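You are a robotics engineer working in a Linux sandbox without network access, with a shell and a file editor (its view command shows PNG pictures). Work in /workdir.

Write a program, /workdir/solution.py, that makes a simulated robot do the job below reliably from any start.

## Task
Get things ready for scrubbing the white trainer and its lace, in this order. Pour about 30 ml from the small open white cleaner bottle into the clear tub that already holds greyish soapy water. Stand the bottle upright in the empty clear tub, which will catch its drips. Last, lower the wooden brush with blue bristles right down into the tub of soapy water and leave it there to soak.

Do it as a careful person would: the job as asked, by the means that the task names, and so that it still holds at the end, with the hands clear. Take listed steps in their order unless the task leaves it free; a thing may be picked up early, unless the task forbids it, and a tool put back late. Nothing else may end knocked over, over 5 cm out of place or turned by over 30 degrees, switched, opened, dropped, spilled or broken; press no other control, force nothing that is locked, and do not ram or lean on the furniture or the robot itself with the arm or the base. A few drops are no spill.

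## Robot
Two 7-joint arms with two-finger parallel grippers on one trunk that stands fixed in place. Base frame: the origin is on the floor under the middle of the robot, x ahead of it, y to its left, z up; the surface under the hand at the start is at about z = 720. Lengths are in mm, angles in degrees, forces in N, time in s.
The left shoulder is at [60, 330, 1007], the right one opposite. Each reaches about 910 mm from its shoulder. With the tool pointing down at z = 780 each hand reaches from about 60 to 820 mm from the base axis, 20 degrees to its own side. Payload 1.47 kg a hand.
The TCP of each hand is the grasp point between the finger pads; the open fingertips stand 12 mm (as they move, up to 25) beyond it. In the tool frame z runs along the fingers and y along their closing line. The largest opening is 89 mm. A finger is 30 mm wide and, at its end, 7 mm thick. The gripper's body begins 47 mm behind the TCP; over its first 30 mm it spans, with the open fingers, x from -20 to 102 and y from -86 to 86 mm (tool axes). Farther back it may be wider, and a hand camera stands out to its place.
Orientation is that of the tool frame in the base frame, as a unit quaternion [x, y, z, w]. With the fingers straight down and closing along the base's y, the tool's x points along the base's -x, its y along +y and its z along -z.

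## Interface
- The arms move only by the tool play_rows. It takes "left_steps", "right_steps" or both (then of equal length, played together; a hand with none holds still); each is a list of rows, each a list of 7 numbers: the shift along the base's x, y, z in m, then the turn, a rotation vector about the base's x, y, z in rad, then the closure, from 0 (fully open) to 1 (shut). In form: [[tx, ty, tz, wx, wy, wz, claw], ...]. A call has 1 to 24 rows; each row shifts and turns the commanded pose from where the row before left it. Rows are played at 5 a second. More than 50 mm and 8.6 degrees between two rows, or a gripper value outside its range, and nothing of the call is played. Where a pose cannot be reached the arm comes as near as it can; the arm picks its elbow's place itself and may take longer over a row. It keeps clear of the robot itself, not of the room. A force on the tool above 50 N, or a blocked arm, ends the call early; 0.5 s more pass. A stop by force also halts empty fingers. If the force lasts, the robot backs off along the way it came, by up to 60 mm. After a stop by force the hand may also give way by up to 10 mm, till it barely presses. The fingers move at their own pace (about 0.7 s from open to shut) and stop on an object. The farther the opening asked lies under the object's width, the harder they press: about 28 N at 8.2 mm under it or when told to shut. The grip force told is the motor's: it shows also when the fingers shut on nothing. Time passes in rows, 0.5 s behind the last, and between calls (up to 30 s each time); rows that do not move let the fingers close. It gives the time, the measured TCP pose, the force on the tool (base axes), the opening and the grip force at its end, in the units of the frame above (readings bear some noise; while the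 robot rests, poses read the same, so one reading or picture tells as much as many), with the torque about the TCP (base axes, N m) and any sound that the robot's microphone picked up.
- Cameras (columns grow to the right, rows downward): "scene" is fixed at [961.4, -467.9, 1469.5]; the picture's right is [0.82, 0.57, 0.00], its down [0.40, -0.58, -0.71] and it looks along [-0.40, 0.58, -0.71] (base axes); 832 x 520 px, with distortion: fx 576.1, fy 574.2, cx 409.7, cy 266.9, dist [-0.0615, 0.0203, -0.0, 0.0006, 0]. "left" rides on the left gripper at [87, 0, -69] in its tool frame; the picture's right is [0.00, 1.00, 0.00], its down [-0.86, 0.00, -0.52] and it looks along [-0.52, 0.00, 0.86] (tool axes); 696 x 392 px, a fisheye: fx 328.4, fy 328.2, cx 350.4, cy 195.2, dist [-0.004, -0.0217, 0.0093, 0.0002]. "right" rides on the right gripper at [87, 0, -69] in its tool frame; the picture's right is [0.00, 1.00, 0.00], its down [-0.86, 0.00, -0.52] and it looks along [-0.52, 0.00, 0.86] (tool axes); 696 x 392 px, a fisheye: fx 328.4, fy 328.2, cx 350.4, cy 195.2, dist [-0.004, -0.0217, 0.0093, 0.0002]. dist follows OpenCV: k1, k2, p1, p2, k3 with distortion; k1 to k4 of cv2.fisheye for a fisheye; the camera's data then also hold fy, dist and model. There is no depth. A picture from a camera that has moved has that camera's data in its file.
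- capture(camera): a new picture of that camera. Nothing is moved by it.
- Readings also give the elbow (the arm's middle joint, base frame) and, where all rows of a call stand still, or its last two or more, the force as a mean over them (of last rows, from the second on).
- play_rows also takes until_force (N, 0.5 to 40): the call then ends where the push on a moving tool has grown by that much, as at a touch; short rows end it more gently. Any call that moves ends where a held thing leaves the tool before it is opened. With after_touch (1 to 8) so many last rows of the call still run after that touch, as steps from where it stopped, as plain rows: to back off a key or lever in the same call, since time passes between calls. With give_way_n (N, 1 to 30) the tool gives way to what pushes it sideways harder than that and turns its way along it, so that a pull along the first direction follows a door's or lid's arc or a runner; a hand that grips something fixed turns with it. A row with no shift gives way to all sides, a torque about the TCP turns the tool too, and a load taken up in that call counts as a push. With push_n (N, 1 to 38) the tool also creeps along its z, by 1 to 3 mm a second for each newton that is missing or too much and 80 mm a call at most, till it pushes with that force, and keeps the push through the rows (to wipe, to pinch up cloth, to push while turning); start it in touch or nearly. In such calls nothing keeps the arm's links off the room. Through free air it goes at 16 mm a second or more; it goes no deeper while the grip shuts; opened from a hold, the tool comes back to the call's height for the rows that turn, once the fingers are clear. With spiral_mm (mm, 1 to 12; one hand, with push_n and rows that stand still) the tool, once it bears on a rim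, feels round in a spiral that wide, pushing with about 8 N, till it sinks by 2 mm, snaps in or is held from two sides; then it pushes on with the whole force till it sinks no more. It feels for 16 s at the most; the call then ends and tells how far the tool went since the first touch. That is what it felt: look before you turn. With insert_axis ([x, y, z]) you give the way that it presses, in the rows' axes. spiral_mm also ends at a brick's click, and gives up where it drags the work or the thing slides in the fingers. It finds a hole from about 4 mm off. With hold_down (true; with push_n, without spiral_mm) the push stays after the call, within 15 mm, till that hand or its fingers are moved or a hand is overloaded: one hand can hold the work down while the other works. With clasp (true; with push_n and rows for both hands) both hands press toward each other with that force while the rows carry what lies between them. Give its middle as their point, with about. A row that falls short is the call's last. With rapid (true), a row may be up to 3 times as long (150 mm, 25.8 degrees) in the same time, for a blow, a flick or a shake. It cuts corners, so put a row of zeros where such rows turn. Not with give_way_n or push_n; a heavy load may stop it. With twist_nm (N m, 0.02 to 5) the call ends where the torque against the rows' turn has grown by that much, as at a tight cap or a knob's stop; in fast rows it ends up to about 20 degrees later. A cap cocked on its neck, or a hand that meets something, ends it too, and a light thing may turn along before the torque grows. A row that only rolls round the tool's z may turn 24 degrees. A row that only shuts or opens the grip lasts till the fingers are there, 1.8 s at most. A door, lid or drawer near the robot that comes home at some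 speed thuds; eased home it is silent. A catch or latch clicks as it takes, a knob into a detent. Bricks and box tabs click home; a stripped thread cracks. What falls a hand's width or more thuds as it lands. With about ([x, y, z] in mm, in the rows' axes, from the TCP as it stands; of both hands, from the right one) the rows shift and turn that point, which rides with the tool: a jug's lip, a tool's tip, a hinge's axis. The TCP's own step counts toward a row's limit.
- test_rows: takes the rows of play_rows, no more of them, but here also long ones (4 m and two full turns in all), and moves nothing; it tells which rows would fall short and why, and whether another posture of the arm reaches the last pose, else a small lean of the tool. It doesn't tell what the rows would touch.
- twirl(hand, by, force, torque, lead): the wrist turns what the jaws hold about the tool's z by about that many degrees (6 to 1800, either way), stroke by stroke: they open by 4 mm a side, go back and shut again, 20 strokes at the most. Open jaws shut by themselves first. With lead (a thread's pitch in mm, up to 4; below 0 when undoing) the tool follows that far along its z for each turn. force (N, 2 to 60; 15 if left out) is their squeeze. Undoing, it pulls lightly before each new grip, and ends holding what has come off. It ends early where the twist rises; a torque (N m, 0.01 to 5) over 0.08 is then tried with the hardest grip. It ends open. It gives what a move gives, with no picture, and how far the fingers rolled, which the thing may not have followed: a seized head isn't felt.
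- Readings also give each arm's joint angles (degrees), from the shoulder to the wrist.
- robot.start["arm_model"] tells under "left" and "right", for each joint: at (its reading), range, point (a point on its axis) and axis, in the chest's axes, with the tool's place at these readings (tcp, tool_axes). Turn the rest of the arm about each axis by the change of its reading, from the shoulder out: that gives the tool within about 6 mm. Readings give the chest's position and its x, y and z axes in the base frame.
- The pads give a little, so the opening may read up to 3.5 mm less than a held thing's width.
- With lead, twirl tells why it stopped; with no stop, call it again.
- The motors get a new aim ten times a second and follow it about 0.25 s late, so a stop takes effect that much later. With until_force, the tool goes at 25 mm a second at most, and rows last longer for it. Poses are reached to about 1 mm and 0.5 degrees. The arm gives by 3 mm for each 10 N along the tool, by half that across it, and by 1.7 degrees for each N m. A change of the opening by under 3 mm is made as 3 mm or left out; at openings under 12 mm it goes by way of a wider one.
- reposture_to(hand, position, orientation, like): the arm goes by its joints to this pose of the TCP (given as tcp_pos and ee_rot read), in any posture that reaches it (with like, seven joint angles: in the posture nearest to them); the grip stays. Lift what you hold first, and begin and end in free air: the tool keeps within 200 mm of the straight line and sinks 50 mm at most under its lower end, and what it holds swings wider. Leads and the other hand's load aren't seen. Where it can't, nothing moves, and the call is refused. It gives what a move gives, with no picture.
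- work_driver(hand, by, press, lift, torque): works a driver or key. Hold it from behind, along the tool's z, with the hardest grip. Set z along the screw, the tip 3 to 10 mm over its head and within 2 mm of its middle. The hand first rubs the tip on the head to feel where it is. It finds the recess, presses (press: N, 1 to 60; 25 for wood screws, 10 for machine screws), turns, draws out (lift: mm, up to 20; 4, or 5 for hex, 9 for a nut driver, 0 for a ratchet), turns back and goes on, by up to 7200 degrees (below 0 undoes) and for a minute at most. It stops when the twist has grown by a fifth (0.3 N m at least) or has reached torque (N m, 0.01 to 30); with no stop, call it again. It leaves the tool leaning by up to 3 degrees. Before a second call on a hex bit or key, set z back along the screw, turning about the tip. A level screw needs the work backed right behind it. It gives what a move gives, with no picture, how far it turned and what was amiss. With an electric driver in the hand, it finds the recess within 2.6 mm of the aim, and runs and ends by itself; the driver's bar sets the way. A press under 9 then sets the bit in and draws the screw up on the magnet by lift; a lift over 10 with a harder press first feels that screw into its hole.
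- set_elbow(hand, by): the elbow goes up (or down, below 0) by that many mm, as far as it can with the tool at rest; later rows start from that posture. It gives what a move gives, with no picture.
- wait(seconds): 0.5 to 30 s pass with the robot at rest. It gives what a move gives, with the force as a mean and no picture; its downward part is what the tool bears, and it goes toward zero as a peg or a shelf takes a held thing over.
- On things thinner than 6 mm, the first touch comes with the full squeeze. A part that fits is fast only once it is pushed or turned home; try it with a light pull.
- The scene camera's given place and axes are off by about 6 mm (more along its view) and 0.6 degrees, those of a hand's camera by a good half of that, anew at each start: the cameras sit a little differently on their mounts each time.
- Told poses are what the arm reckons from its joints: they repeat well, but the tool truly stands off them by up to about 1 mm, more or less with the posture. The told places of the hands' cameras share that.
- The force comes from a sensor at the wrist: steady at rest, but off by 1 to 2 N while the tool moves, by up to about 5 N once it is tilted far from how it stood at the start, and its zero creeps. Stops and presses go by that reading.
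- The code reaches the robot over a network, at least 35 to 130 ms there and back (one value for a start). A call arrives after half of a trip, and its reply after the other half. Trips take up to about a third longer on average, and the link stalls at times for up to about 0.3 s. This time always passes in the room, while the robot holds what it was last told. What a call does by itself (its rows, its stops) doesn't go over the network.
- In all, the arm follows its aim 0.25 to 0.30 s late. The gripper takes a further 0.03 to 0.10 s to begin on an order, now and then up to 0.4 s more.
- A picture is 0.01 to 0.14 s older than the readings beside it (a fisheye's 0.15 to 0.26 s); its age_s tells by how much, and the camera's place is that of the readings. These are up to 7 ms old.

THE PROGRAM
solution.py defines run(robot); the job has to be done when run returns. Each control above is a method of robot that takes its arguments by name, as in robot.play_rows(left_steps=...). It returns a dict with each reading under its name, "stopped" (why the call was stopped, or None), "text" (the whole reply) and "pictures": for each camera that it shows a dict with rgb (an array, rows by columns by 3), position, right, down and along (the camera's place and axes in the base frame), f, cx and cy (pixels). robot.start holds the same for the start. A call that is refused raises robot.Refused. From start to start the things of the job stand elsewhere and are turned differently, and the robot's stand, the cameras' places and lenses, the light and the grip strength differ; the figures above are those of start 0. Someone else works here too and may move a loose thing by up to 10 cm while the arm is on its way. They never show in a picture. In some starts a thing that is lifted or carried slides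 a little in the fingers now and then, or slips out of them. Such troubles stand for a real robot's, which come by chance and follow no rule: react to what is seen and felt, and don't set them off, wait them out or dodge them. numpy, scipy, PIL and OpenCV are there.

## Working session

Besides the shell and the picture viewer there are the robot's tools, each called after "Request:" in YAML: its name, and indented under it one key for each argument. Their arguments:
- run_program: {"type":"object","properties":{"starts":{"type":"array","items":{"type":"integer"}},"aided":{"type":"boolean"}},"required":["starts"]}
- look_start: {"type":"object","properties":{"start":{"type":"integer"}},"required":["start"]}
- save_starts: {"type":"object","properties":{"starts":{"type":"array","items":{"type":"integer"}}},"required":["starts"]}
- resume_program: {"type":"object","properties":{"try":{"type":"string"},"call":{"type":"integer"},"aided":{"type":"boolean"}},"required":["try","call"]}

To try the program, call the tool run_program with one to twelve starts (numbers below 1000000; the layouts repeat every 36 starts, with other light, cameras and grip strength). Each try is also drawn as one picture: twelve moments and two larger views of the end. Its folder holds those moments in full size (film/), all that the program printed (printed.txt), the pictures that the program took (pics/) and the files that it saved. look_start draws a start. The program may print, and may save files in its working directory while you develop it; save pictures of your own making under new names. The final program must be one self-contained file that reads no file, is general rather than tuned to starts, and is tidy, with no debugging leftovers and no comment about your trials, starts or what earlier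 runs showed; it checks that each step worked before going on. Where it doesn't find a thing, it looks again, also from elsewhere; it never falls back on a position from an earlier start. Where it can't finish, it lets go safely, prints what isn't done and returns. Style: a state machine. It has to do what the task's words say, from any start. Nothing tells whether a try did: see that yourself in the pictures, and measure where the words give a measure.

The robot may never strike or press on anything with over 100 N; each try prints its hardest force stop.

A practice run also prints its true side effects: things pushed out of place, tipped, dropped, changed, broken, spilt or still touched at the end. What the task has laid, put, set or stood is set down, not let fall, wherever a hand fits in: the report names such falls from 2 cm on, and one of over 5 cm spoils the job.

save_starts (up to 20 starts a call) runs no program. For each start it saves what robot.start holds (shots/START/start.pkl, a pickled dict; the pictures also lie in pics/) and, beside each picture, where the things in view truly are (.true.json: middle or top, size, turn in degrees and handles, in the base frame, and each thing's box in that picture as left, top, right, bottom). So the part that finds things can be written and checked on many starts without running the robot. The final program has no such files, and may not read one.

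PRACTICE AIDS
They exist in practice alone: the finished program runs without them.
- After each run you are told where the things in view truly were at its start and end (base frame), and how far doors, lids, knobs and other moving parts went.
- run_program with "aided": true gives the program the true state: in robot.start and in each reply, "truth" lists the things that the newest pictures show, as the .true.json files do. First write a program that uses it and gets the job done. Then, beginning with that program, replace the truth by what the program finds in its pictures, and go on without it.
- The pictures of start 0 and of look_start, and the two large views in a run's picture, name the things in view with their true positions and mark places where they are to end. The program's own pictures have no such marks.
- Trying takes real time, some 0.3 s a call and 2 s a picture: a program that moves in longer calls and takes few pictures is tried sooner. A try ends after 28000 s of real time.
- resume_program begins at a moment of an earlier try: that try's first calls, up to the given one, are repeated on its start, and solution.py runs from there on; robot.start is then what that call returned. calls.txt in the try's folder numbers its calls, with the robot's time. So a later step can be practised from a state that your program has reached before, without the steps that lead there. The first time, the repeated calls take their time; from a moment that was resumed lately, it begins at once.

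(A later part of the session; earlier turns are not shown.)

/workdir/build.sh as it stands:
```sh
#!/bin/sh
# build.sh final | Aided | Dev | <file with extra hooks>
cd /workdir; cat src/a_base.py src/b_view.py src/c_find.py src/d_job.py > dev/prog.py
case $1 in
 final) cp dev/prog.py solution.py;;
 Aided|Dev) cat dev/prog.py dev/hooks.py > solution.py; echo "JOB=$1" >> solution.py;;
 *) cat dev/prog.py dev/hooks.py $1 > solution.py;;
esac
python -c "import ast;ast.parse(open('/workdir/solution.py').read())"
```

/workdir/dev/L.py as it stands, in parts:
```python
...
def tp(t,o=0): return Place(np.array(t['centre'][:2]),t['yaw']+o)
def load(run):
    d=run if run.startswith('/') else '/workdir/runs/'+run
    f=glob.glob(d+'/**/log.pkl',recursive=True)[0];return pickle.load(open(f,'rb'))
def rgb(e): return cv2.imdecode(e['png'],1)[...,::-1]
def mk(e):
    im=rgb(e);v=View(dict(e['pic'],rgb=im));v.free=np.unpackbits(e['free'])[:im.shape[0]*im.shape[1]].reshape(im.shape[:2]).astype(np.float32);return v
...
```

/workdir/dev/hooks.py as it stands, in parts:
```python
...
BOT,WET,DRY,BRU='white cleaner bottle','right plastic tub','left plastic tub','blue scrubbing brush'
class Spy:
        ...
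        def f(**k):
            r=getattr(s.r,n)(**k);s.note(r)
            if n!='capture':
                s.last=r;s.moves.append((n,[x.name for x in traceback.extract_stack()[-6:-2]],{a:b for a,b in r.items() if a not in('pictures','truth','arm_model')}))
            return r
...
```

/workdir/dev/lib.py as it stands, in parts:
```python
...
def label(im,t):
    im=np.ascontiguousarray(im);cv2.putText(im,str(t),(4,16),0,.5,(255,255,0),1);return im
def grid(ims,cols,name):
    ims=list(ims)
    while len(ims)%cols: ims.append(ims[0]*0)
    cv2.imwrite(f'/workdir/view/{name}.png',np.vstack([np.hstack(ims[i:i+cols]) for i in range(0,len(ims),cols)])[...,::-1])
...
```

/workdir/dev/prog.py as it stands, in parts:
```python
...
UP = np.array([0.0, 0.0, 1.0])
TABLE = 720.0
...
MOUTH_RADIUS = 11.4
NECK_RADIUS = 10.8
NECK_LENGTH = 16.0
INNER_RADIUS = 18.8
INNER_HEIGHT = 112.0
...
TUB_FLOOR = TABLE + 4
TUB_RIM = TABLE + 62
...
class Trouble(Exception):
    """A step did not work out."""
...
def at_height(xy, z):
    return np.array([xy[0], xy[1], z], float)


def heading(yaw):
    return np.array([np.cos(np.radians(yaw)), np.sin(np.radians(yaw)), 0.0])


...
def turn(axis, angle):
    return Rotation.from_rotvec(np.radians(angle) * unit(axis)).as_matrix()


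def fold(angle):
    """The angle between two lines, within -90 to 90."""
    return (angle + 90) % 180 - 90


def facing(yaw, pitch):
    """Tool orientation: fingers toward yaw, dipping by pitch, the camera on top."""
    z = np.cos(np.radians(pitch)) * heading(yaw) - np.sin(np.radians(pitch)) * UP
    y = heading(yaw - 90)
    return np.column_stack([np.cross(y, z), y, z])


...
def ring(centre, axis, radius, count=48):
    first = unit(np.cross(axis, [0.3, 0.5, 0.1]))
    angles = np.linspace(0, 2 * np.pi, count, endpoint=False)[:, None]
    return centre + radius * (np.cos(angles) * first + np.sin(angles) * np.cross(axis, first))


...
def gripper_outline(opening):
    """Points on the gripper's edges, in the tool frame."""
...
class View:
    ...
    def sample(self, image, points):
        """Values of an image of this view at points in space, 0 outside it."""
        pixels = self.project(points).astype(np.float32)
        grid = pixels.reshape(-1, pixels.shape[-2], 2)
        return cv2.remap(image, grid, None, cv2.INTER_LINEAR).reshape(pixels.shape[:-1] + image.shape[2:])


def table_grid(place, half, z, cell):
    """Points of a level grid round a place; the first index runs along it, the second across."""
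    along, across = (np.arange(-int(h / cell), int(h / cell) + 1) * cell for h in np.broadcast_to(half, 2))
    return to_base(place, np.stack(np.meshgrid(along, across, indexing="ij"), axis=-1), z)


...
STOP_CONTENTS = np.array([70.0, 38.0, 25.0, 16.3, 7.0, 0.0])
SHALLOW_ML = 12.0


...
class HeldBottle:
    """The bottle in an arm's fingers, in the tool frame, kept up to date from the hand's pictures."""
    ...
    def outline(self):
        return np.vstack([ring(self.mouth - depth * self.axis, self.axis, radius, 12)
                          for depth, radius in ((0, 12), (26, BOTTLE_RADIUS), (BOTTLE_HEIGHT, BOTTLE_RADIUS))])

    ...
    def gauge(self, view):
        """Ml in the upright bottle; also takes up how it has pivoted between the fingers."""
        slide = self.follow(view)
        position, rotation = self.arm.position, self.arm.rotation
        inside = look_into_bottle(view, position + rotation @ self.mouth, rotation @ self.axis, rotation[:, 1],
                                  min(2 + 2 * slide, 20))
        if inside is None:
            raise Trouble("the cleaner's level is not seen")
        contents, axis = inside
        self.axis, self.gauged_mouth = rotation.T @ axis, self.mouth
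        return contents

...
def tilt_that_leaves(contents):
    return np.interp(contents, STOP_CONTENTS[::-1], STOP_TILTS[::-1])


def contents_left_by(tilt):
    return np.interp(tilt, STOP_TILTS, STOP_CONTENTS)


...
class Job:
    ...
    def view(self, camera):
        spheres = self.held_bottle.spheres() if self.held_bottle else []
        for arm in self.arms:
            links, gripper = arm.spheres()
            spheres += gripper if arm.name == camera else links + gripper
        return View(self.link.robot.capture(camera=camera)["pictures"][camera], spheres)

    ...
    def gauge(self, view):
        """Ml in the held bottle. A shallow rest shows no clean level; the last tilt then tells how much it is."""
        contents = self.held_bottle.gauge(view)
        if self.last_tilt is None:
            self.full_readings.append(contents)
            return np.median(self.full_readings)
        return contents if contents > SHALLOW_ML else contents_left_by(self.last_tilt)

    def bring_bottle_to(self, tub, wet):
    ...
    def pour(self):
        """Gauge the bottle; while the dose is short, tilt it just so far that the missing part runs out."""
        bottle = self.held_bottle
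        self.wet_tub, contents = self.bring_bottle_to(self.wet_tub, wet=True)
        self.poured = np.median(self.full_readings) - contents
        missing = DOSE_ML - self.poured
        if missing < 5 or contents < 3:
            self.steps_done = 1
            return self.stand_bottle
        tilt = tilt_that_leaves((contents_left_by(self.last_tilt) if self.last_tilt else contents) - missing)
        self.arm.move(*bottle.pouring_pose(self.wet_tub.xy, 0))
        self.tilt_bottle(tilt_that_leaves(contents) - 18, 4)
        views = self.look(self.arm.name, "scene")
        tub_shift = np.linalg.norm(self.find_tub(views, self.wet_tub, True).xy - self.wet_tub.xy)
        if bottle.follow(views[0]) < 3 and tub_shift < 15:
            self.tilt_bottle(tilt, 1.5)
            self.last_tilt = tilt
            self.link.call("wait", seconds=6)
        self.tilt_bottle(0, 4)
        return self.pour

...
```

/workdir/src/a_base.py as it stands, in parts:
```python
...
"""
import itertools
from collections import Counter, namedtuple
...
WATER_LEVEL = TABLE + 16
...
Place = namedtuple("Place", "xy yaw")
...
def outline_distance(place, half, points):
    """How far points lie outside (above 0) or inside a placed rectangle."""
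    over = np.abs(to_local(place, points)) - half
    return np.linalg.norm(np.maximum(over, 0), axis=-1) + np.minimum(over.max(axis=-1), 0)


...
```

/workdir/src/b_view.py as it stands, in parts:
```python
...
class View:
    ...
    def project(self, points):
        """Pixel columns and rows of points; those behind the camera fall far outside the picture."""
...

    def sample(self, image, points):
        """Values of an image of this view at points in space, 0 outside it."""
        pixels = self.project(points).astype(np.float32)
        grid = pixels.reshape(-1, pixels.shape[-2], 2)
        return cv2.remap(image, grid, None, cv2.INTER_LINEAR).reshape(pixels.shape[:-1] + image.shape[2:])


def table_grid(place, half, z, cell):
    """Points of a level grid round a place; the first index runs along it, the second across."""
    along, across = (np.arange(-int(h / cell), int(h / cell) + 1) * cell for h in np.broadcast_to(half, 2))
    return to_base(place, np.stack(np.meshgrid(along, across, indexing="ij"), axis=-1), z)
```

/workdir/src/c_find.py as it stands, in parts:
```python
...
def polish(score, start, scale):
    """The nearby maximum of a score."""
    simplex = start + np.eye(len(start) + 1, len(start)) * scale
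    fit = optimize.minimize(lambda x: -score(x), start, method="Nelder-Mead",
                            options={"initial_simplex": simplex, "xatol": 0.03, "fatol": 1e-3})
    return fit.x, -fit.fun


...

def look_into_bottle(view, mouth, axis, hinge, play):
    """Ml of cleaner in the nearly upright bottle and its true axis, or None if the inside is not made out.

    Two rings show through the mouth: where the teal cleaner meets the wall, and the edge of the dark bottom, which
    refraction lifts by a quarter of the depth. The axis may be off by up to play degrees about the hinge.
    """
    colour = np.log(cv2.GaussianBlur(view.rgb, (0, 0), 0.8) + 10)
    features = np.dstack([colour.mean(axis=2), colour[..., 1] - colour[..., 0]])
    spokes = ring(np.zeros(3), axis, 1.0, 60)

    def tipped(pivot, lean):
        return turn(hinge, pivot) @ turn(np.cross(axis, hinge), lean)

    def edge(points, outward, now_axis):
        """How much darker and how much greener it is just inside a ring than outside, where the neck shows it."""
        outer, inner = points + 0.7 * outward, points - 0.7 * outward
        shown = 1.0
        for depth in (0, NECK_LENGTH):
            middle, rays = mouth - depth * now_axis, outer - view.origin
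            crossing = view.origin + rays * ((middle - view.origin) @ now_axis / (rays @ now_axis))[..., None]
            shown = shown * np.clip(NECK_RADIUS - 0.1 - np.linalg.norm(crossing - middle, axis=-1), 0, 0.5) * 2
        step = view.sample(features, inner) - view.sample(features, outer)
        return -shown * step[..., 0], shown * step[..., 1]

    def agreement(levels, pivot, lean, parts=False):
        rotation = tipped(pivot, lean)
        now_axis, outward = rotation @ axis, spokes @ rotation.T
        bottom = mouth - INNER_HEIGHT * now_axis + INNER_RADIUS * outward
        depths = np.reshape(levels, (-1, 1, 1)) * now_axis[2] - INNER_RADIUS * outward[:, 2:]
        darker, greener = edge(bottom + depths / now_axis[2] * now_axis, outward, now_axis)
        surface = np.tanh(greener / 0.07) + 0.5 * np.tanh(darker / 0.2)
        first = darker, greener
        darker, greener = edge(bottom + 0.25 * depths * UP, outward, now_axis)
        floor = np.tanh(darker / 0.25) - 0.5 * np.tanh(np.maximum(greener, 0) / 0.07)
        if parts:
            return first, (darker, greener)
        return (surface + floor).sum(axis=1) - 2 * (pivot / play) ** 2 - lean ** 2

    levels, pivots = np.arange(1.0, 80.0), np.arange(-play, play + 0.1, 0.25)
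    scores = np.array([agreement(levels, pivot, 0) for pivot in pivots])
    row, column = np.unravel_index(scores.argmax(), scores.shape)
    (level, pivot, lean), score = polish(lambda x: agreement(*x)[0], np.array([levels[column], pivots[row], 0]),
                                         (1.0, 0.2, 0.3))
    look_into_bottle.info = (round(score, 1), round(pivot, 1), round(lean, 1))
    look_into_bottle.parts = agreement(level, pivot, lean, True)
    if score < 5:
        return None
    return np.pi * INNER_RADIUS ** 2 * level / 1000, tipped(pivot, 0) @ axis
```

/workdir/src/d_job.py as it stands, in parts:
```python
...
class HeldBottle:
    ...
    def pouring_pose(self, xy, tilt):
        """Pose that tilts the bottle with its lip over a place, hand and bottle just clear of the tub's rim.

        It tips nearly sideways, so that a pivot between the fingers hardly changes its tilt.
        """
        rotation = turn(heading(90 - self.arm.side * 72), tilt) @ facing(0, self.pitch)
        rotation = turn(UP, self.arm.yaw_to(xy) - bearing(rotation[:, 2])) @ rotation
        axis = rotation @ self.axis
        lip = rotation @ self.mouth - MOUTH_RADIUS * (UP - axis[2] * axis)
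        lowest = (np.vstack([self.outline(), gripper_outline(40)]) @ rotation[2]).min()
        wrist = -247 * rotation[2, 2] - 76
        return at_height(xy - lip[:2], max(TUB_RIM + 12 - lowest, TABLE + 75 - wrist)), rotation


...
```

```bash
cd /workdir && python - <<'E'
p='src/c_find.py';s=open(p).read()
a=s.index("def look_into_bottle")
s=s[:a]+'''def look_into_bottle(view, mouth, axis, hinge, play):
    """Ml of cleaner in the nearly upright bottle (None if no level shows), and the bottle's true axis.

    Two rings show through the mouth: where the teal cleaner meets the wall, and the edge of the dark bottom, which
    refraction lifts by a quarter of the depth. The axis may be off by up to play degrees about the hinge.
    """
    colour = np.log(cv2.GaussianBlur(view.rgb, (0, 0), 0.8) + 10)
    features = np.dstack([colour.mean(axis=2), colour[..., 1] - colour[..., 0]])
    spokes = ring(np.zeros(3), axis, 1.0, 60)

    def edge(lift, levels, pivot, lean):
        """How much darker and greener it is just inside a ring than outside, where the neck shows it."""
        rotation = turn(hinge, pivot) @ turn(np.cross(axis, hinge), lean)
        now_axis, outward = rotation @ axis, spokes @ rotation.T
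        depths = np.reshape(levels, (-1, 1, 1)) * now_axis[2] - INNER_RADIUS * outward[:, 2:]
        rise = depths / now_axis[2] * now_axis if lift == 1 else lift * depths * UP
        points = mouth - INNER_HEIGHT * now_axis + INNER_RADIUS * outward + rise
        outer, inner = points + 0.7 * outward, points - 0.7 * outward
        shown = 1.0
        for depth in (0, NECK_LENGTH):
            middle, rays = mouth - depth * now_axis, outer - view.origin
            crossing = view.origin + rays * ((middle - view.origin) @ now_axis / (rays @ now_axis))[..., None]
            shown = shown * np.clip(NECK_RADIUS - 0.1 - np.linalg.norm(crossing - middle, axis=-1), 0, 0.5) * 2
        step = view.sample(features, inner) - view.sample(features, outer)
        return -shown * step[..., 0], shown * step[..., 1]

    def agreement(levels, pivot, lean):
        darker, greener = edge(1, levels, pivot, lean)
        surface = np.tanh(greener / 0.07) + 0.5 * np.tanh(darker / 0.2)
        darker, greener = edge(0.25, levels, pivot, lean)
        floor = np.tanh(darker / 0.25) - 0.5 * np.tanh(np.maximum(greener, 0) / 0.07)
        return (surface + floor).sum(axis=1) - 2 * (pivot / play) ** 2 - lean ** 2

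    levels, pivots = np.arange(1.0, 80.0), np.arange(-play, play + 0.1, 0.25)
    scores = np.array([agreement(levels, pivot, 0) for pivot in pivots])
    row, column = np.unravel_index(scores.argmax(), scores.shape)
    (level, pivot, lean), score = polish(lambda x: agreement(*x)[0], np.array([levels[column], pivots[row], 0]),
                                         (1.0, 0.2, 0.3))
    if score < 8:
        raise Trouble("the inside of the bottle is not made out")
    _, greener = edge(1, level, pivot, lean)
    teal = greener.any() and np.median(greener[greener != 0]) > 0.026
    return np.pi * INNER_RADIUS ** 2 * level / 1000 if teal else None, turn(hinge, pivot) @ axis
'''
open(p,'w').write(s)
p='src/d_job.py';s=open(p).read()
s=s.replace('''        inside = look_into_bottle(view, position + rotation @ self.mouth, rotation @ self.axis, rotation[:, 1],
                                  min(2 + 2 * slide, 20))
        if inside is None:
            raise Trouble("the cleaner's level is not seen")
        contents, axis = inside
''','''        contents, axis = look_into_bottle(view, position + rotation @ self.mouth, rotation @ self.axis, rotation[:, 1],
                                          min(2 + 2 * slide, 20))
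''')
s=s.replace('"""Ml in the upright bottle; also takes up how it has pivoted between the fingers."""','"""Ml in the upright bottle, or None; also takes up how it has pivoted between the fingers."""')
s=s.replace('''        if self.last_tilt is None:
            self.full_readings.append(contents)
            return np.median(self.full_readings)
        return contents if contents > SHALLOW_ML else contents_left_by(self.last_tilt)
''','''        if self.last_tilt:
            return contents or contents_left_by(self.last_tilt)
        if contents:
            self.full_readings.append(contents)
        if not self.full_readings:
            raise Trouble("the cleaner's level is not seen")
        return np.median(self.full_readings)
''')
s=s.replace("SHALLOW_ML = 12.0\n","")
s=s.replace('''        tilt = tilt_that_leaves((contents_left_by(self.last_tilt) if self.last_tilt else contents) - missing)
''','''        held_back = contents - contents_left_by(self.last_tilt) if self.last_tilt else 0.0
        tilt = tilt_that_leaves(contents - missing - held_back / 2)
''')
open(p,'w').write(s)
E
./build.sh Aided; cd dev; python - <<'E'
from L import *
import prog,types
log,mv,_=load('015_start41');e=[e for e in log if e['held'] and e['cam']!='scene'][2]
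for phi in (72,78,82,90):
  for T in (60,95):
    hb=HeldBottle.__new__(HeldBottle);hb.mouth,hb.axis=e['held']
    rotation = turn(heading(90 - phi), T) @ facing(0, hb.pitch)
    axis = rotation @ hb.axis
    lip = rotation @ hb.mouth - MOUTH_RADIUS * (UP - axis[2] * axis)
    lowest = (np.vstack([hb.outline(), gripper_outline(40)]) @ rotation[2]).min()
    wrist = -247 * rotation[2, 2] - 76
    z=max(TUB_RIM + 12 - lowest, TABLE + 75 - wrist)
    print(phi,T,'tcp',round(z),round(TUB_RIM+12-lowest),'lip',round(z+lip[2]),'dip',round(np.degrees(np.arcsin(-rotation[2,2]))))
for r in ('015_start41','015_start46'):
    log,mv,_=load(r)
    for i,(n,st,d) in enumerate(mv):
        if d['stopped'] and 'take_brush' in st: h=log[-1]['arm'];print(r,d['stopped'],d[h+'_tcp_pos'],d[h+'_contact_force'],d[h+'_grip_width'],d['t'],mv[i-1][2][h+'_tcp_pos'])
E
```

```text
72 60 tcp 845 845 lip 860 dip 30
72 95 tcp 854 854 lip 837 dip 12
78 60 tcp 845 845 lip 860 dip 26
78 95 tcp 860 860 lip 843 dip 7
82 60 tcp 845 845 lip 860 dip 23
82 95 tcp 863 863 lip 846 dip 4
90 60 tcp 846 846 lip 862 dip 17
90 95 tcp 883 868 lip 868 dip -3
015_start41 stopped in row 10 (left hand): the force on the tool changed by as much as was asked; the commanded pose now lies on the row's line, as far along as the tool got [806.4, 143.7, 774.6] [-0.4, -0.7, 1.9] 76.8 149.7 [806.5, 143.9, 798.7]
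015_start46 stopped in row 12 (left hand): the force on the tool changed by as much as was asked; the commanded pose now lies on the row's line, as far along as the tool got [793.6, 208.3, 763.4] [0.1, -0.2, 2.2] 72.0 110.3 [792.6, 207.0, 798.5]
```

```bash
cd /workdir && sed -i 's/self.arm.side \* 72), tilt)/self.arm.side * 80), tilt)/' src/d_job.py && ./build.sh Aided; cd dev; python - <<'E'
from L import *
for r in ('015_start41','015_start46'):
    log,mv,_=load(r);h=log[-1]['arm']
    for i,(n,st,d) in enumerate(mv):
        if 'take_brush' in st and n=='play_rows' and d[h+'_tcp_pos'][2]<805 and d[h+'_grip_width']>60:
            R=Rotation.from_quat(d[h+'_ee_rot']).as_matrix()
            print(r[-2:],d['t'],bool(d['stopped']),d[h+'_tcp_pos'],'lean%.0f'%np.degrees(np.arccos(-R[2,2])),d[h+'_contact_force'],np.round(d[h+'_joint angles']).astype(int),d[h+'_grip_width'])
            if d['stopped']: print(d['text'][:0])
E
```

```text
41 147.1 False [806.5, 143.9, 798.7] lean15 [-0.5, -0.6, 0.5] [  7  68  13  43  -5  56 -29] 76.8
41 149.7 True [806.4, 143.7, 774.6] lean15 [-0.4, -0.7, 1.9] [  7  70  13  43  -5  54 -30] 76.8

41 169.9 False [762.7, 98.9, 796.3] lean6 [-0.1, -0.3, 0.4] [ 14  70  11  38  -8  68 -26] 72.1
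41 172.9 False [762.2, 99.3, 752.6] lean6 [-0.3, -0.3, 0.4] [ 13  72  11  41  -8  62 -26] 72.1
46 107.3 False [792.6, 207.0, 798.5] lean9 [0.4, 0.1, 0.5] [12 63 -4 51  2 58 15] 72.0
46 110.3 True [793.6, 208.3, 763.4] lean9 [0.1, -0.2, 2.2] [12 66 -4 50  2 55 15] 72.0

46 129.2 False [824.8, 141.5, 798.6] lean18 [0.7, 0.4, 1.2] [16 70 -5 40  1 52 12] 72.0
46 133.0 False [823.0, 141.4, 751.4] lean18 [0.6, -0.1, 0.9] [16 74 -4 41  1 47 12] 72.0
```

```bash
cd /workdir/dev; python - <<'E'
from L import *
import glob
acc={}
for d in sorted(glob.glob('/workdir/runs/01[35]_*')):
    log,mv,_=load(d)
    for e in log:
        if 'survey' not in e['stack'] or e['cam']=='scene': continue
        v=mk(e);L=np.log(v.rgb.mean(2)+10)
        for nm in (WET,DRY):
            if nm not in e['truth']: continue
            pl=tp(e['truth'][nm],90);dv=v.origin-at_height(pl.xy,750)
            if dv[2]/np.linalg.norm(dv)<.72: continue
            for z in (782,736,722):
                g=table_grid(pl,(105,80),z,1.);w=v.sample(v.free,g);im=v.sample(L,g)
                hp=im-cv2.GaussianBlur(im*w,(0,0),12)/(cv2.GaussianBlur(w,(0,0),12)+1e-3)
                a=acc.setdefault((nm,z),[0,0]);a[0]=a[0]+np.clip(hp,-.15,.15)*w;a[1]=a[1]+w
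ims=[]
for k,(a,w) in acc.items():
    m=a/(w+1e-3);m=(m+m[::-1]+m[:,::-1]+m[::-1,::-1])/4
    ims.append(label(np.dstack([cv2.resize(np.clip(128+m*2500,0,255).astype(np.uint8),None,fx=2,fy=2)]*3),f'{k[0][:5]} {k[1]} n{w.max():.0f}'))
    print(k,'across',np.round(m[75:135,80+34:80+66:2].mean(0)*1000).astype(int),'along',np.round(m[105+59:105+91:2,60:100].mean(1)*1000).astype(int))
grid(ims,6,'a')
E
```

```text
('right plastic tub', 782) across [ 7  7  7  3  2  3  4  4  6 11 17 21 25 21  8  2] along [-2  3  5  8  5 -1 -2  3  8  9 12 18 20 14 12  5]
('right plastic tub', 736) across [ 25  27  31  33  22   3 -30 -48 -62 -57 -44 -34 -23  -8   7  20] along [ 28  31  33  32  24  -1 -44 -78 -77 -63 -44 -20   0  13  20  22]
('right plastic tub', 722) across [ 29  35  29  13   2 -11 -28 -56 -67 -57 -42 -30 -13   3  15  22] along [ 32  32  23  15   7  -5 -18 -42 -56 -57 -46 -25  -9   2   9  16]
('left plastic tub', 782) across [ 6  7  6  6  8 11 11 12 13 15 15 18 19 13  8  3] along [ 9 11 11 10  9  7  4  4  4  7 10 17 25 17  8  1]
('left plastic tub', 736) across [ 6  6  2 -1 -4 -4 -7 -8 -3  2  6 10 11 11 12 12] along [ 15  14  16  20  17  -3 -14 -19 -16 -11  -5   0   5   8  10  12]
('left plastic tub', 722) across [-1 -3 -2  2  5  5  7  6  4  2  2  4  5  6  6  8] along [13 12 10  8  4 -5  4  5 -5 -7 -6 -5 -3  1  4  7]
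```

View /workdir/view/a.png

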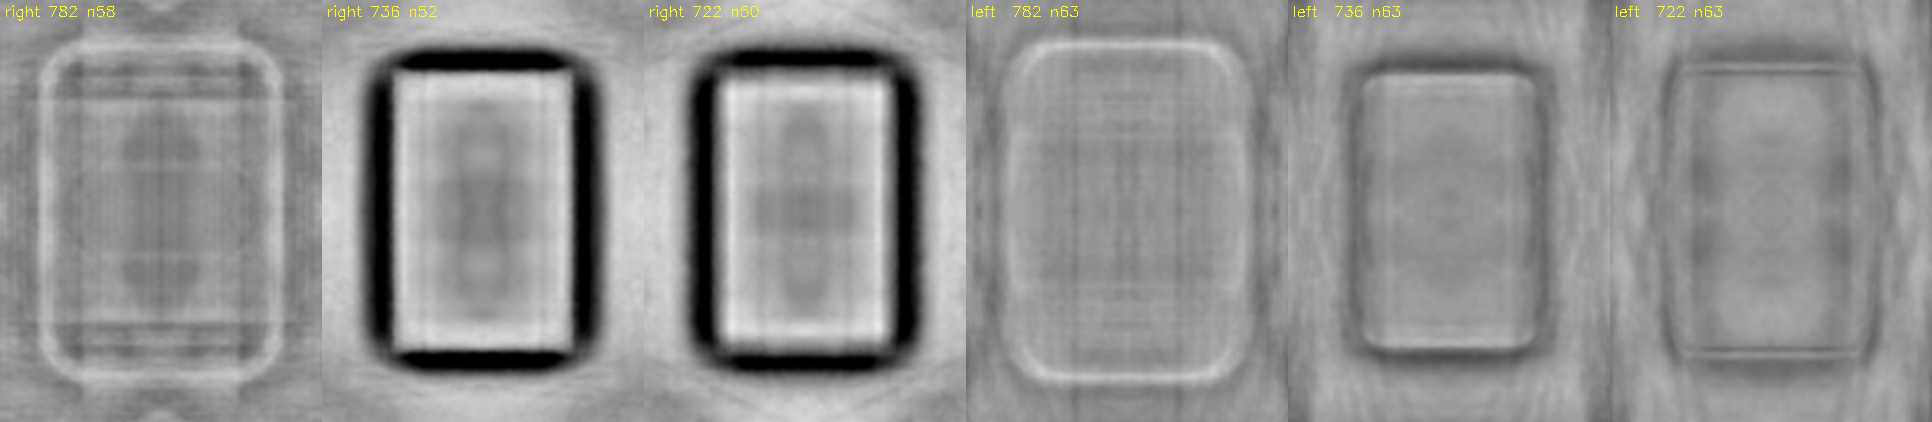

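```bash
cd /workdir/dev && python - <<'E'
from L import *
ims=[]
for d in ('015_start38','015_start44','015_start46'):
    log,mv,_=load(d)
    P=[e for e in log if ('survey' in e['stack'] and e['cam']=='right')][:3:2]+[e for e in log if 'stand_bottle' in e['stack']][:4]
    for e in P:
        v=mk(e);L=np.log(v.rgb.mean(2)+10);pl=tp(e['truth'][DRY],90)
        g=table_grid(pl,(130,105),782,.7);w=v.sample(v.free,g);im=v.sample(L,g)
        hp=im-cv2.GaussianBlur(im*w,(0,0),20)/(cv2.GaussianBlur(w,(0,0),20)+1e-3)
        x=np.dstack([np.clip(128+hp*900,0,255)]*3);x[w<.5]*=(1,.6,.6)
        ims.append(label(x.astype(np.uint8),d[-2:]+e['cam']))
grid(ims,6,'a')
E
```

```text
(no output)
```

View /workdir/view/a.png

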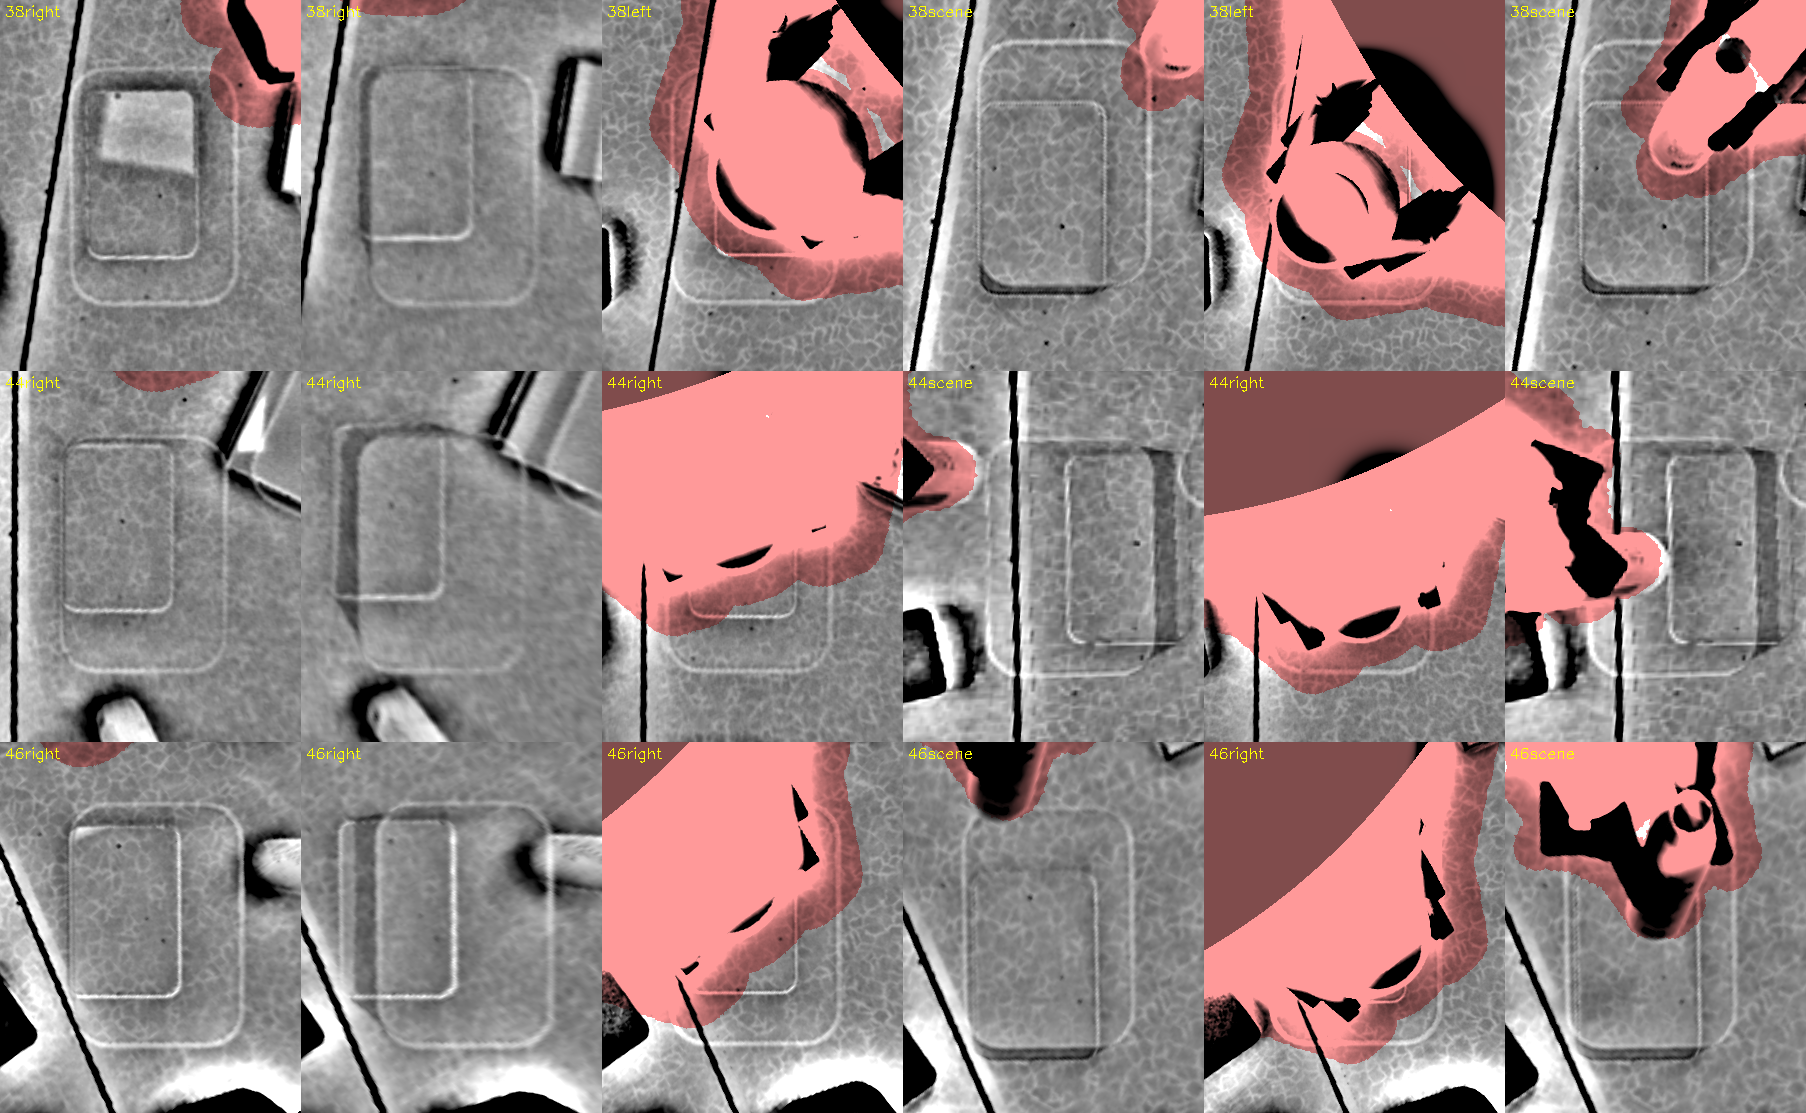

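```bash
cd /workdir
python - <<'E'
p='src/b_view.py';s=open(p).read()
a=s.index("    def sample(self")
s=s[:a]+'''    def sample(self, image, points):
        """Values of an image of this view at points in space, 0 outside it."""
        pixels = self.project(points).astype(np.float32)
        grid = pixels.reshape(-1, pixels.shape[-2], 2)
        return cv2.remap(image, grid, None, cv2.INTER_LINEAR).reshape(pixels.shape[:-1] + image.shape[2:])

    def top_view(self, area, z, cell, margin):
        """Log colours on a level grid over an area, and how well each point of it is seen, from 0 to 1."""
        points = area.grid(z, cell, margin)
        rays = self.origin - points
        pixels_per_mm = self.focal[0] * rays[..., 2] / (rays ** 2).sum(axis=-1)
        seen = self.sample(np.dstack([self.rgb, self.free]), points)
        free = cv2.erode((seen[..., 3] > 0.99).astype(np.float32), np.ones((5, 5)))
        return np.log(seen[..., :3] + 10), (free * np.clip(pixels_per_mm, 0, 1)).astype(np.float32)


class Area(namedtuple("Area", "xy half")):
    """A part of the bench to search: its middle and its half size along x and y."""

    def grid(self, z, cell, margin=0):
        x, y = (middle + np.arange(-half - margin, half + margin + cell / 2, cell)
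                for middle, half in zip(self.xy, np.broadcast_to(self.half, 2)))
        return np.stack(np.meshgrid(x, y, [z], indexing="ij"), axis=-1)[:, :, 0]
'''
open(p,'w').write(s)
E
cat > src/c0_things.py <<'E'


# ---------------------------------------------------------------- things on the bench

CELL = 2
YAWS = np.arange(0, 180, 4)
BENCH = Area((700, -40), (280, 420))

# A rounded rectangle that shows as a light line: its height, half size and corner radius.
Line = namedtuple("Line", "z half corner")
RIM_LINE = Line(TUB_RIM, (83, 58), 20)
FLOOR_LINE = Line(TABLE + 2, (71, 46), 10)
WATER_LINE = Line(WATER_LEVEL, (68, 42.5), 4)


def template_distances(half, corner, yaw, margin):
    """For the cells of a template, how far they lie outside a turned rounded rectangle."""
    cells = Area((0, 0), margin).grid(0, CELL)
    return outline_distance(Place(np.zeros(2), yaw), np.subtract(half, corner), cells) - corner


def line_field(view, area, z, margin):
    """Strength of thin light lines at a height, as a vector that turns by twice their direction."""
    colour, weight = view.top_view(area, z, 1, margin)
    light = cv2.GaussianBlur(colour.mean(axis=2), (0, 0), 1.3)
    xx, xy, yy = (cv2.Sobel(light, -1, order, 2 - order) / 4 for order in (0, 1, 2))
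    field = np.dstack([yy - xx, -2 * xy])
    field *= (weight / (np.linalg.norm(field, axis=2) + 0.003))[..., None]
    return cv2.GaussianBlur(field, (0, 0), 0.8)[::CELL, ::CELL]


@functools.cache
def line_template(line, yaw, margin):
    distances = template_distances(line.half, line.corner, yaw, margin)
    normal = np.arctan2(*np.gradient(distances)[::-1])
    strength = np.exp(-(distances / 1.5) ** 2 / 2)
    return np.float32(np.dstack([np.cos(2 * normal), np.sin(2 * normal)]) * (strength / strength.sum())[..., None])


def line_scores(view, area, line):
    """How well a line fits, for each yaw and each cell of an area."""
    margin = 100
    field = line_field(view, area, line.z, margin)
    return np.array([cv2.matchTemplate(field, line_template(line, yaw, margin), cv2.TM_CCORR) for yaw in YAWS])


def highest_peak(scores, area):
    """The place at the middle of the highest peak of scores by yaw and cell, and its height."""
    cells = area.grid(0, CELL)[..., :2]
    top = scores.max()
    summit = cells[np.unravel_index(scores.argmax(), scores.shape)[1:]]
    near = np.linalg.norm(cells - summit, axis=-1) < 12
    weights = np.maximum(scores[:, near] - top + 0.1 * abs(top) + 1e-9, 0)
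    yaw = np.angle(weights.sum(axis=1) @ np.exp(2j * np.radians(YAWS)), deg=True) / 2
    return Place(np.average(cells[near], axis=0, weights=weights.sum(axis=0)), yaw), top
E
sed -i 's/^import itertools/import functools\nimport itertools/' src/a_base.py
sed -i 's#src/b_view.py src/c_find.py#src/b_view.py src/c0_things.py src/c_find.py#' build.sh; ./build.sh Aided
cd dev; cat > t_tpl.py <<'E'
from L import *
import glob,time
S={WET:[],DRY:[]}
for d in sorted(glob.glob('/workdir/runs/015_*')):
    log,mv,_=load(d)
    for e in log:
        if 'survey' not in e['stack']: continue
        v=mk(e)
        for nm in S:
            pl=tp(e['truth'][nm],90);c,w=v.top_view(Area(pl.xy,60),782,4,0)
            if w.mean()>.35: S[nm].append((v,pl))
print({k:len(x) for k,x in S.items()})
def ev(nm,z,halves,corners):
    F=[(line_field(v,Area(pl.xy,8),z,100),pl) for v,pl in S[nm][::2]]
    best=[]
    for h in halves:
      for c in corners:
        best.append((np.mean([cv2.matchTemplate(f,line_template.__wrapped__(Line(z,h,c),pl.yaw,100),cv2.TM_CCORR).max() for f,pl in F]),h,c))
    b=max(best);print(nm[:5],z,round(float(b[0]),3),b[1:])
for z in (778,782,786): ev(DRY,z,[(a,a-25) for a in (80,81,82,83,84,85)],(16,20,24))
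for z in (720,724,728): ev(DRY,z,[(a,a-25) for a in (67,68,69,70,71,72)],(8,12))
for z in (732,736,740): ev(WET,z,[(a,a-25) for a in (66,67,68,69,70)],(2,6))
ev(WET,782,[(a,a-25) for a in (81,82,83,84)],(20,));ev(WET,724,[(a,a-25) for a in (67,68,69,70,71,72)],(10,))
E
python t_tpl.py
```

```text
{'right plastic tub': 55, 'left plastic tub': 67}
left  778 0.126 ((83, 58), 24)
left  782 0.126 ((83, 58), 24)
left  786 0.125 ((82, 57), 24)
left  720 0.111 ((70, 45), 12)
left  724 0.114 ((69, 44), 12)
left  728 0.114 ((69, 44), 12)
right 732 0.184 ((68, 43), 6)
right 736 0.185 ((67, 42), 6)
right 740 0.18 ((67, 42), 6)
right 782 0.133 ((83, 58), 20)
right 724 0.161 ((68, 43), 10)
```

```bash
cd /workdir && python - <<'E'
p='src/c0_things.py';s=open(p).read()
s=s.replace("Line(TUB_RIM, (83, 58), 20)","Line(TUB_RIM, (83, 58), 22)").replace("Line(TABLE + 2, (71, 46), 10)","Line(TUB_FLOOR, (68.5, 43.5), 11)")
open(p,'w').write(s)
E
./build.sh Aided; cd dev; cat > t_off.py <<'E'
from L import *
import glob,time
for d in sorted(glob.glob('/workdir/runs/01[35]_*')):
    log,mv,_=load(d);o=''
    for nm in (WET,DRY):
        pl=None;r=[]
        for e in log:
            if 'survey' not in e['stack'] or nm not in e['truth']: continue
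            v=mk(e);pl=tp(e['truth'][nm],90);A=Area(pl.xy,24)
            p,s=highest_peak(line_scores(v,A,RIM_LINE)+line_scores(v,A,FLOOR_LINE),A)
            if s>.15 or e['cam']=='scene': r.append('%s%.2f(%d,%d)'%(e['cam'][0],s,*np.round(p.xy-pl.xy)))
        o+=' '.join(r)+' | '
    print(d[-2:],o)
E
time python t_off.py
```

```text
36 l0.22(4,10) r0.21(-2,-18) s0.16(-4,-16) | l0.16(0,2) r0.30(15,-10) r0.27(20,-12) r0.27(0,1) s0.12(-3,-14) | 
39 l0.20(-6,16) r0.25(2,-8) r0.19(4,-14) s0.17(-3,6) | r0.21(2,-20) l0.17(7,0) r0.21(2,4) r0.15(-22,-14) s0.14(21,-12) | 
68 l0.17(2,5) r0.50(1,0) r0.32(3,4) s0.21(6,-8) | l0.15(3,7) r0.22(2,0) s0.14(6,-10) | 
71 l0.27(-6,22) r0.35(8,4) s0.13(-10,-12) | r0.22(5,-16) l0.21(0,8) r0.25(3,-20) r0.18(4,0) s0.17(-16,4) | 
37 l0.24(2,-6) r0.28(-2,6) r0.17(-2,-2) s0.20(0,2) | l0.25(2,-6) r0.30(-4,-22) l0.22(3,-4) r0.24(24,-12) r0.15(-3,0) s0.17(-2,-2) | 
38 l0.31(0,-12) r0.32(2,8) r0.16(2,0) s0.18(-20,11) | l0.18(-1,4) r0.25(2,2) s0.19(-18,-22) | 
40 l0.32(6,0) r0.23(0,-10) l0.16(-10,16) s0.25(0,3) | l0.17(-13,14) r0.27(-8,-10) l0.15(4,-4) r0.16(2,-20) r0.25(2,6) s0.11(-4,5) | 
41 l0.30(-2,-4) r0.16(4,8) s0.15(-1,5) | l0.26(0,-4) r0.20(1,2) l0.17(-3,-3) r0.23(20,-18) s0.11(0,3) | 
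42 l0.29(6,2) r0.22(19,-10) s0.24(0,-10) | l0.26(7,2) r0.27(0,-22) l0.19(9,2) r0.20(2,4) s0.17(2,-10) | 
43 l0.52(4,0) r0.25(4,-2) l0.15(6,-2) r0.21(6,-4) s0.11(5,-20) | l0.29(6,0) r0.25(-6,-15) r0.24(7,0) s0.17(9,-4) | 
44 l0.51(0,0) r0.27(-6,-18) r0.18(-1,-10) s0.21(0,8) | l0.22(0,2) r0.22(9,-16) l0.15(1,4) r0.20(3,2) r0.16(-2,-5) s0.15(0,10) | 
45 l0.16(21,0) l0.16(2,6) r0.19(2,2) s0.15(18,-10) | l0.22(-12,0) r0.22(0,2) r0.17(-5,-8) s0.20(0,4) | 
46 l0.34(-2,-2) r0.19(6,11) l0.16(-2,20) s0.17(-7,-2) | r0.32(-4,-22) l0.16(-3,-2) r0.21(24,-7) l0.16(-4,4) s0.15(19,-4) | 
47 l0.26(5,-2) r0.26(2,-8) r0.15(-12,0) s0.22(4,7) | l0.25(6,0) r0.27(16,-18) l0.19(7,0) r0.16(0,4) s0.19(20,-8) | 
48 l0.30(19,0) r0.18(23,12) s0.12(21,23) | r0.19(-18,8) l0.19(4,-2) r0.15(8,2) s0.11(4,2) | 
49 l0.35(1,-10) r0.25(2,5) s0.24(-4,-6) | l0.17(-20,3) r0.24(23,-14) r0.17(4,-1) s0.16(-7,-24) | 
real	0m45.073s
user	0m44.896s
sys	0m0.325s
```

```bash
cd /workdir/dev; cat > t_snr.py <<'E'
from L import *
import glob,time,prog
S=[]
for d in sorted(glob.glob('/workdir/runs/015_*')):
    log,mv,_=load(d)
    for e in log:
        if 'survey' not in e['stack']: continue
        v=mk(e)
        for nm in (DRY,):
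            pl=tp(e['truth'][nm],90);c,w=v.top_view(Area(pl.xy,60),782,4,0)
            if w.mean()>.3: A=Area(pl.xy,60);S.append((e['cam'],pl,A,[v.top_view(A,z,1,100) for z in (782,724)]))
S=S[::2];print(len(S))
def field(cw,sg,c,pre,post,mode):
    colour,weight=cw
    light = cv2.GaussianBlur(colour.mean(axis=2), (0, 0), sg)
    xx, xy, yy = (cv2.Sobel(light, -1, order, 2 - order) / 4 for order in (0, 1, 2))
    f = np.dstack([yy - xx, -2 * xy])
    if mode>=1: f*=((xx+yy)<0)[...,None]
    if mode==2:
        g=np.hypot(cv2.Sobel(light,-1,1,0),cv2.Sobel(light,-1,0,1))/8
        f*=(1/(1+(g/(sg*1.0*np.linalg.norm(f,axis=2)+1e-4))**2))[...,None]
    if pre: f=cv2.GaussianBlur(f,(0,0),pre)
    f *= (weight / (np.linalg.norm(f, axis=2) + c))[..., None]
    return cv2.GaussianBlur(f, (0, 0), post)[::2, ::2]
for P in [(1.3,.003,0,.8,0),(1.3,.003,0,.8,1),(1.3,.003,0,.8,2),(1.3,.001,1.5,.8,1),(1.3,.001,1.5,.8,2),(1.,.002,1.5,.8,2),(1.8,.001,1.5,.8,2),(1.3,.0005,2.5,.8,2)]:
    R=[]
    for cam,pl,A,cws in S:
        F=np.dstack([field(cw,*P) for cw in cws])
        sc=np.array([cv2.matchTemplate(F,np.dstack([line_template(l,y,100) for l in (RIM_LINE,FLOOR_LINE)]),cv2.TM_CCORR) for y in YAWS])
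        dd=np.linalg.norm(A.grid(0,2)[...,:2]-pl.xy,axis=-1)
        near=(dd<13)[None]&(abs(fold(YAWS-pl.yaw))<7)[:,None,None];far=(dd>18)[None]|(abs(fold(YAWS-pl.yaw))>15)[:,None,None]
        R.append((sc[near].max(),sc[far].max()))
    R=np.array(R);q=R[:,0]/R[:,1];print(P,R.mean(0).round(2),np.percentile(q,[0,10,50]).round(2),(q>1).mean().round(2))
E
time python t_snr.py
```

```text
35
(1.3, 0.003, 0, 0.8, 0) [0.17 0.17] [0.34 0.59 1.06] 0.51
(1.3, 0.003, 0, 0.8, 1) [0.28 0.21] [0.77 1.07 1.47] 0.94
(1.3, 0.003, 0, 0.8, 2) [0.22 0.17] [0.72 1.02 1.46] 0.91
(1.3, 0.001, 1.5, 0.8, 1) [0.54 0.36] [1.02 1.19 1.58] 1.0
(1.3, 0.001, 1.5, 0.8, 2) [0.47 0.32] [0.98 1.17 1.59] 0.97
(1.0, 0.002, 1.5, 0.8, 2) [0.39 0.27] [0.97 1.05 1.56] 0.94
(1.8, 0.001, 1.5, 0.8, 2) [0.42 0.3 ] [0.8  1.14 1.54] 0.94
(1.3, 0.0005, 2.5, 0.8, 2) [0.61 0.41] [1.08 1.24 1.57] 1.0
real	1m15.974s
user	1m15.707s
sys	0m0.612s
```

```bash
cd /workdir/dev && python - <<'E'
from L import *
ims=[]
for d in ('015_start38','015_start43','015_start46','013_start68'):
    log,mv,_=load(d);n=0
    for e in log:
        if e['held'] or not('survey' in e['stack'] or 'take_bottle' in e['stack'] or 'stand_bottle' in e['stack']): continue
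        v=mk(e);c=e['truth'][BOT]['centre'];col,w=v.top_view(Area(np.array(c[:2]),40),c[2]+57,.5,0)
        if w[70:90,70:90].max()==0 and 'survey' in e['stack']: continue
        x=np.exp(col)-10;x[w==0]*=(1,.6,.6);n+=1
        if n<=12: ims.append(label(np.clip(x,0,255).astype(np.uint8),f"{e['cam'][0]} {w[80,80]:.2f}"))
    while len(ims)%12: ims.append(np.zeros_like(ims[0]))
grid(ims,12,'a')
E
```

```text
(no output)
```

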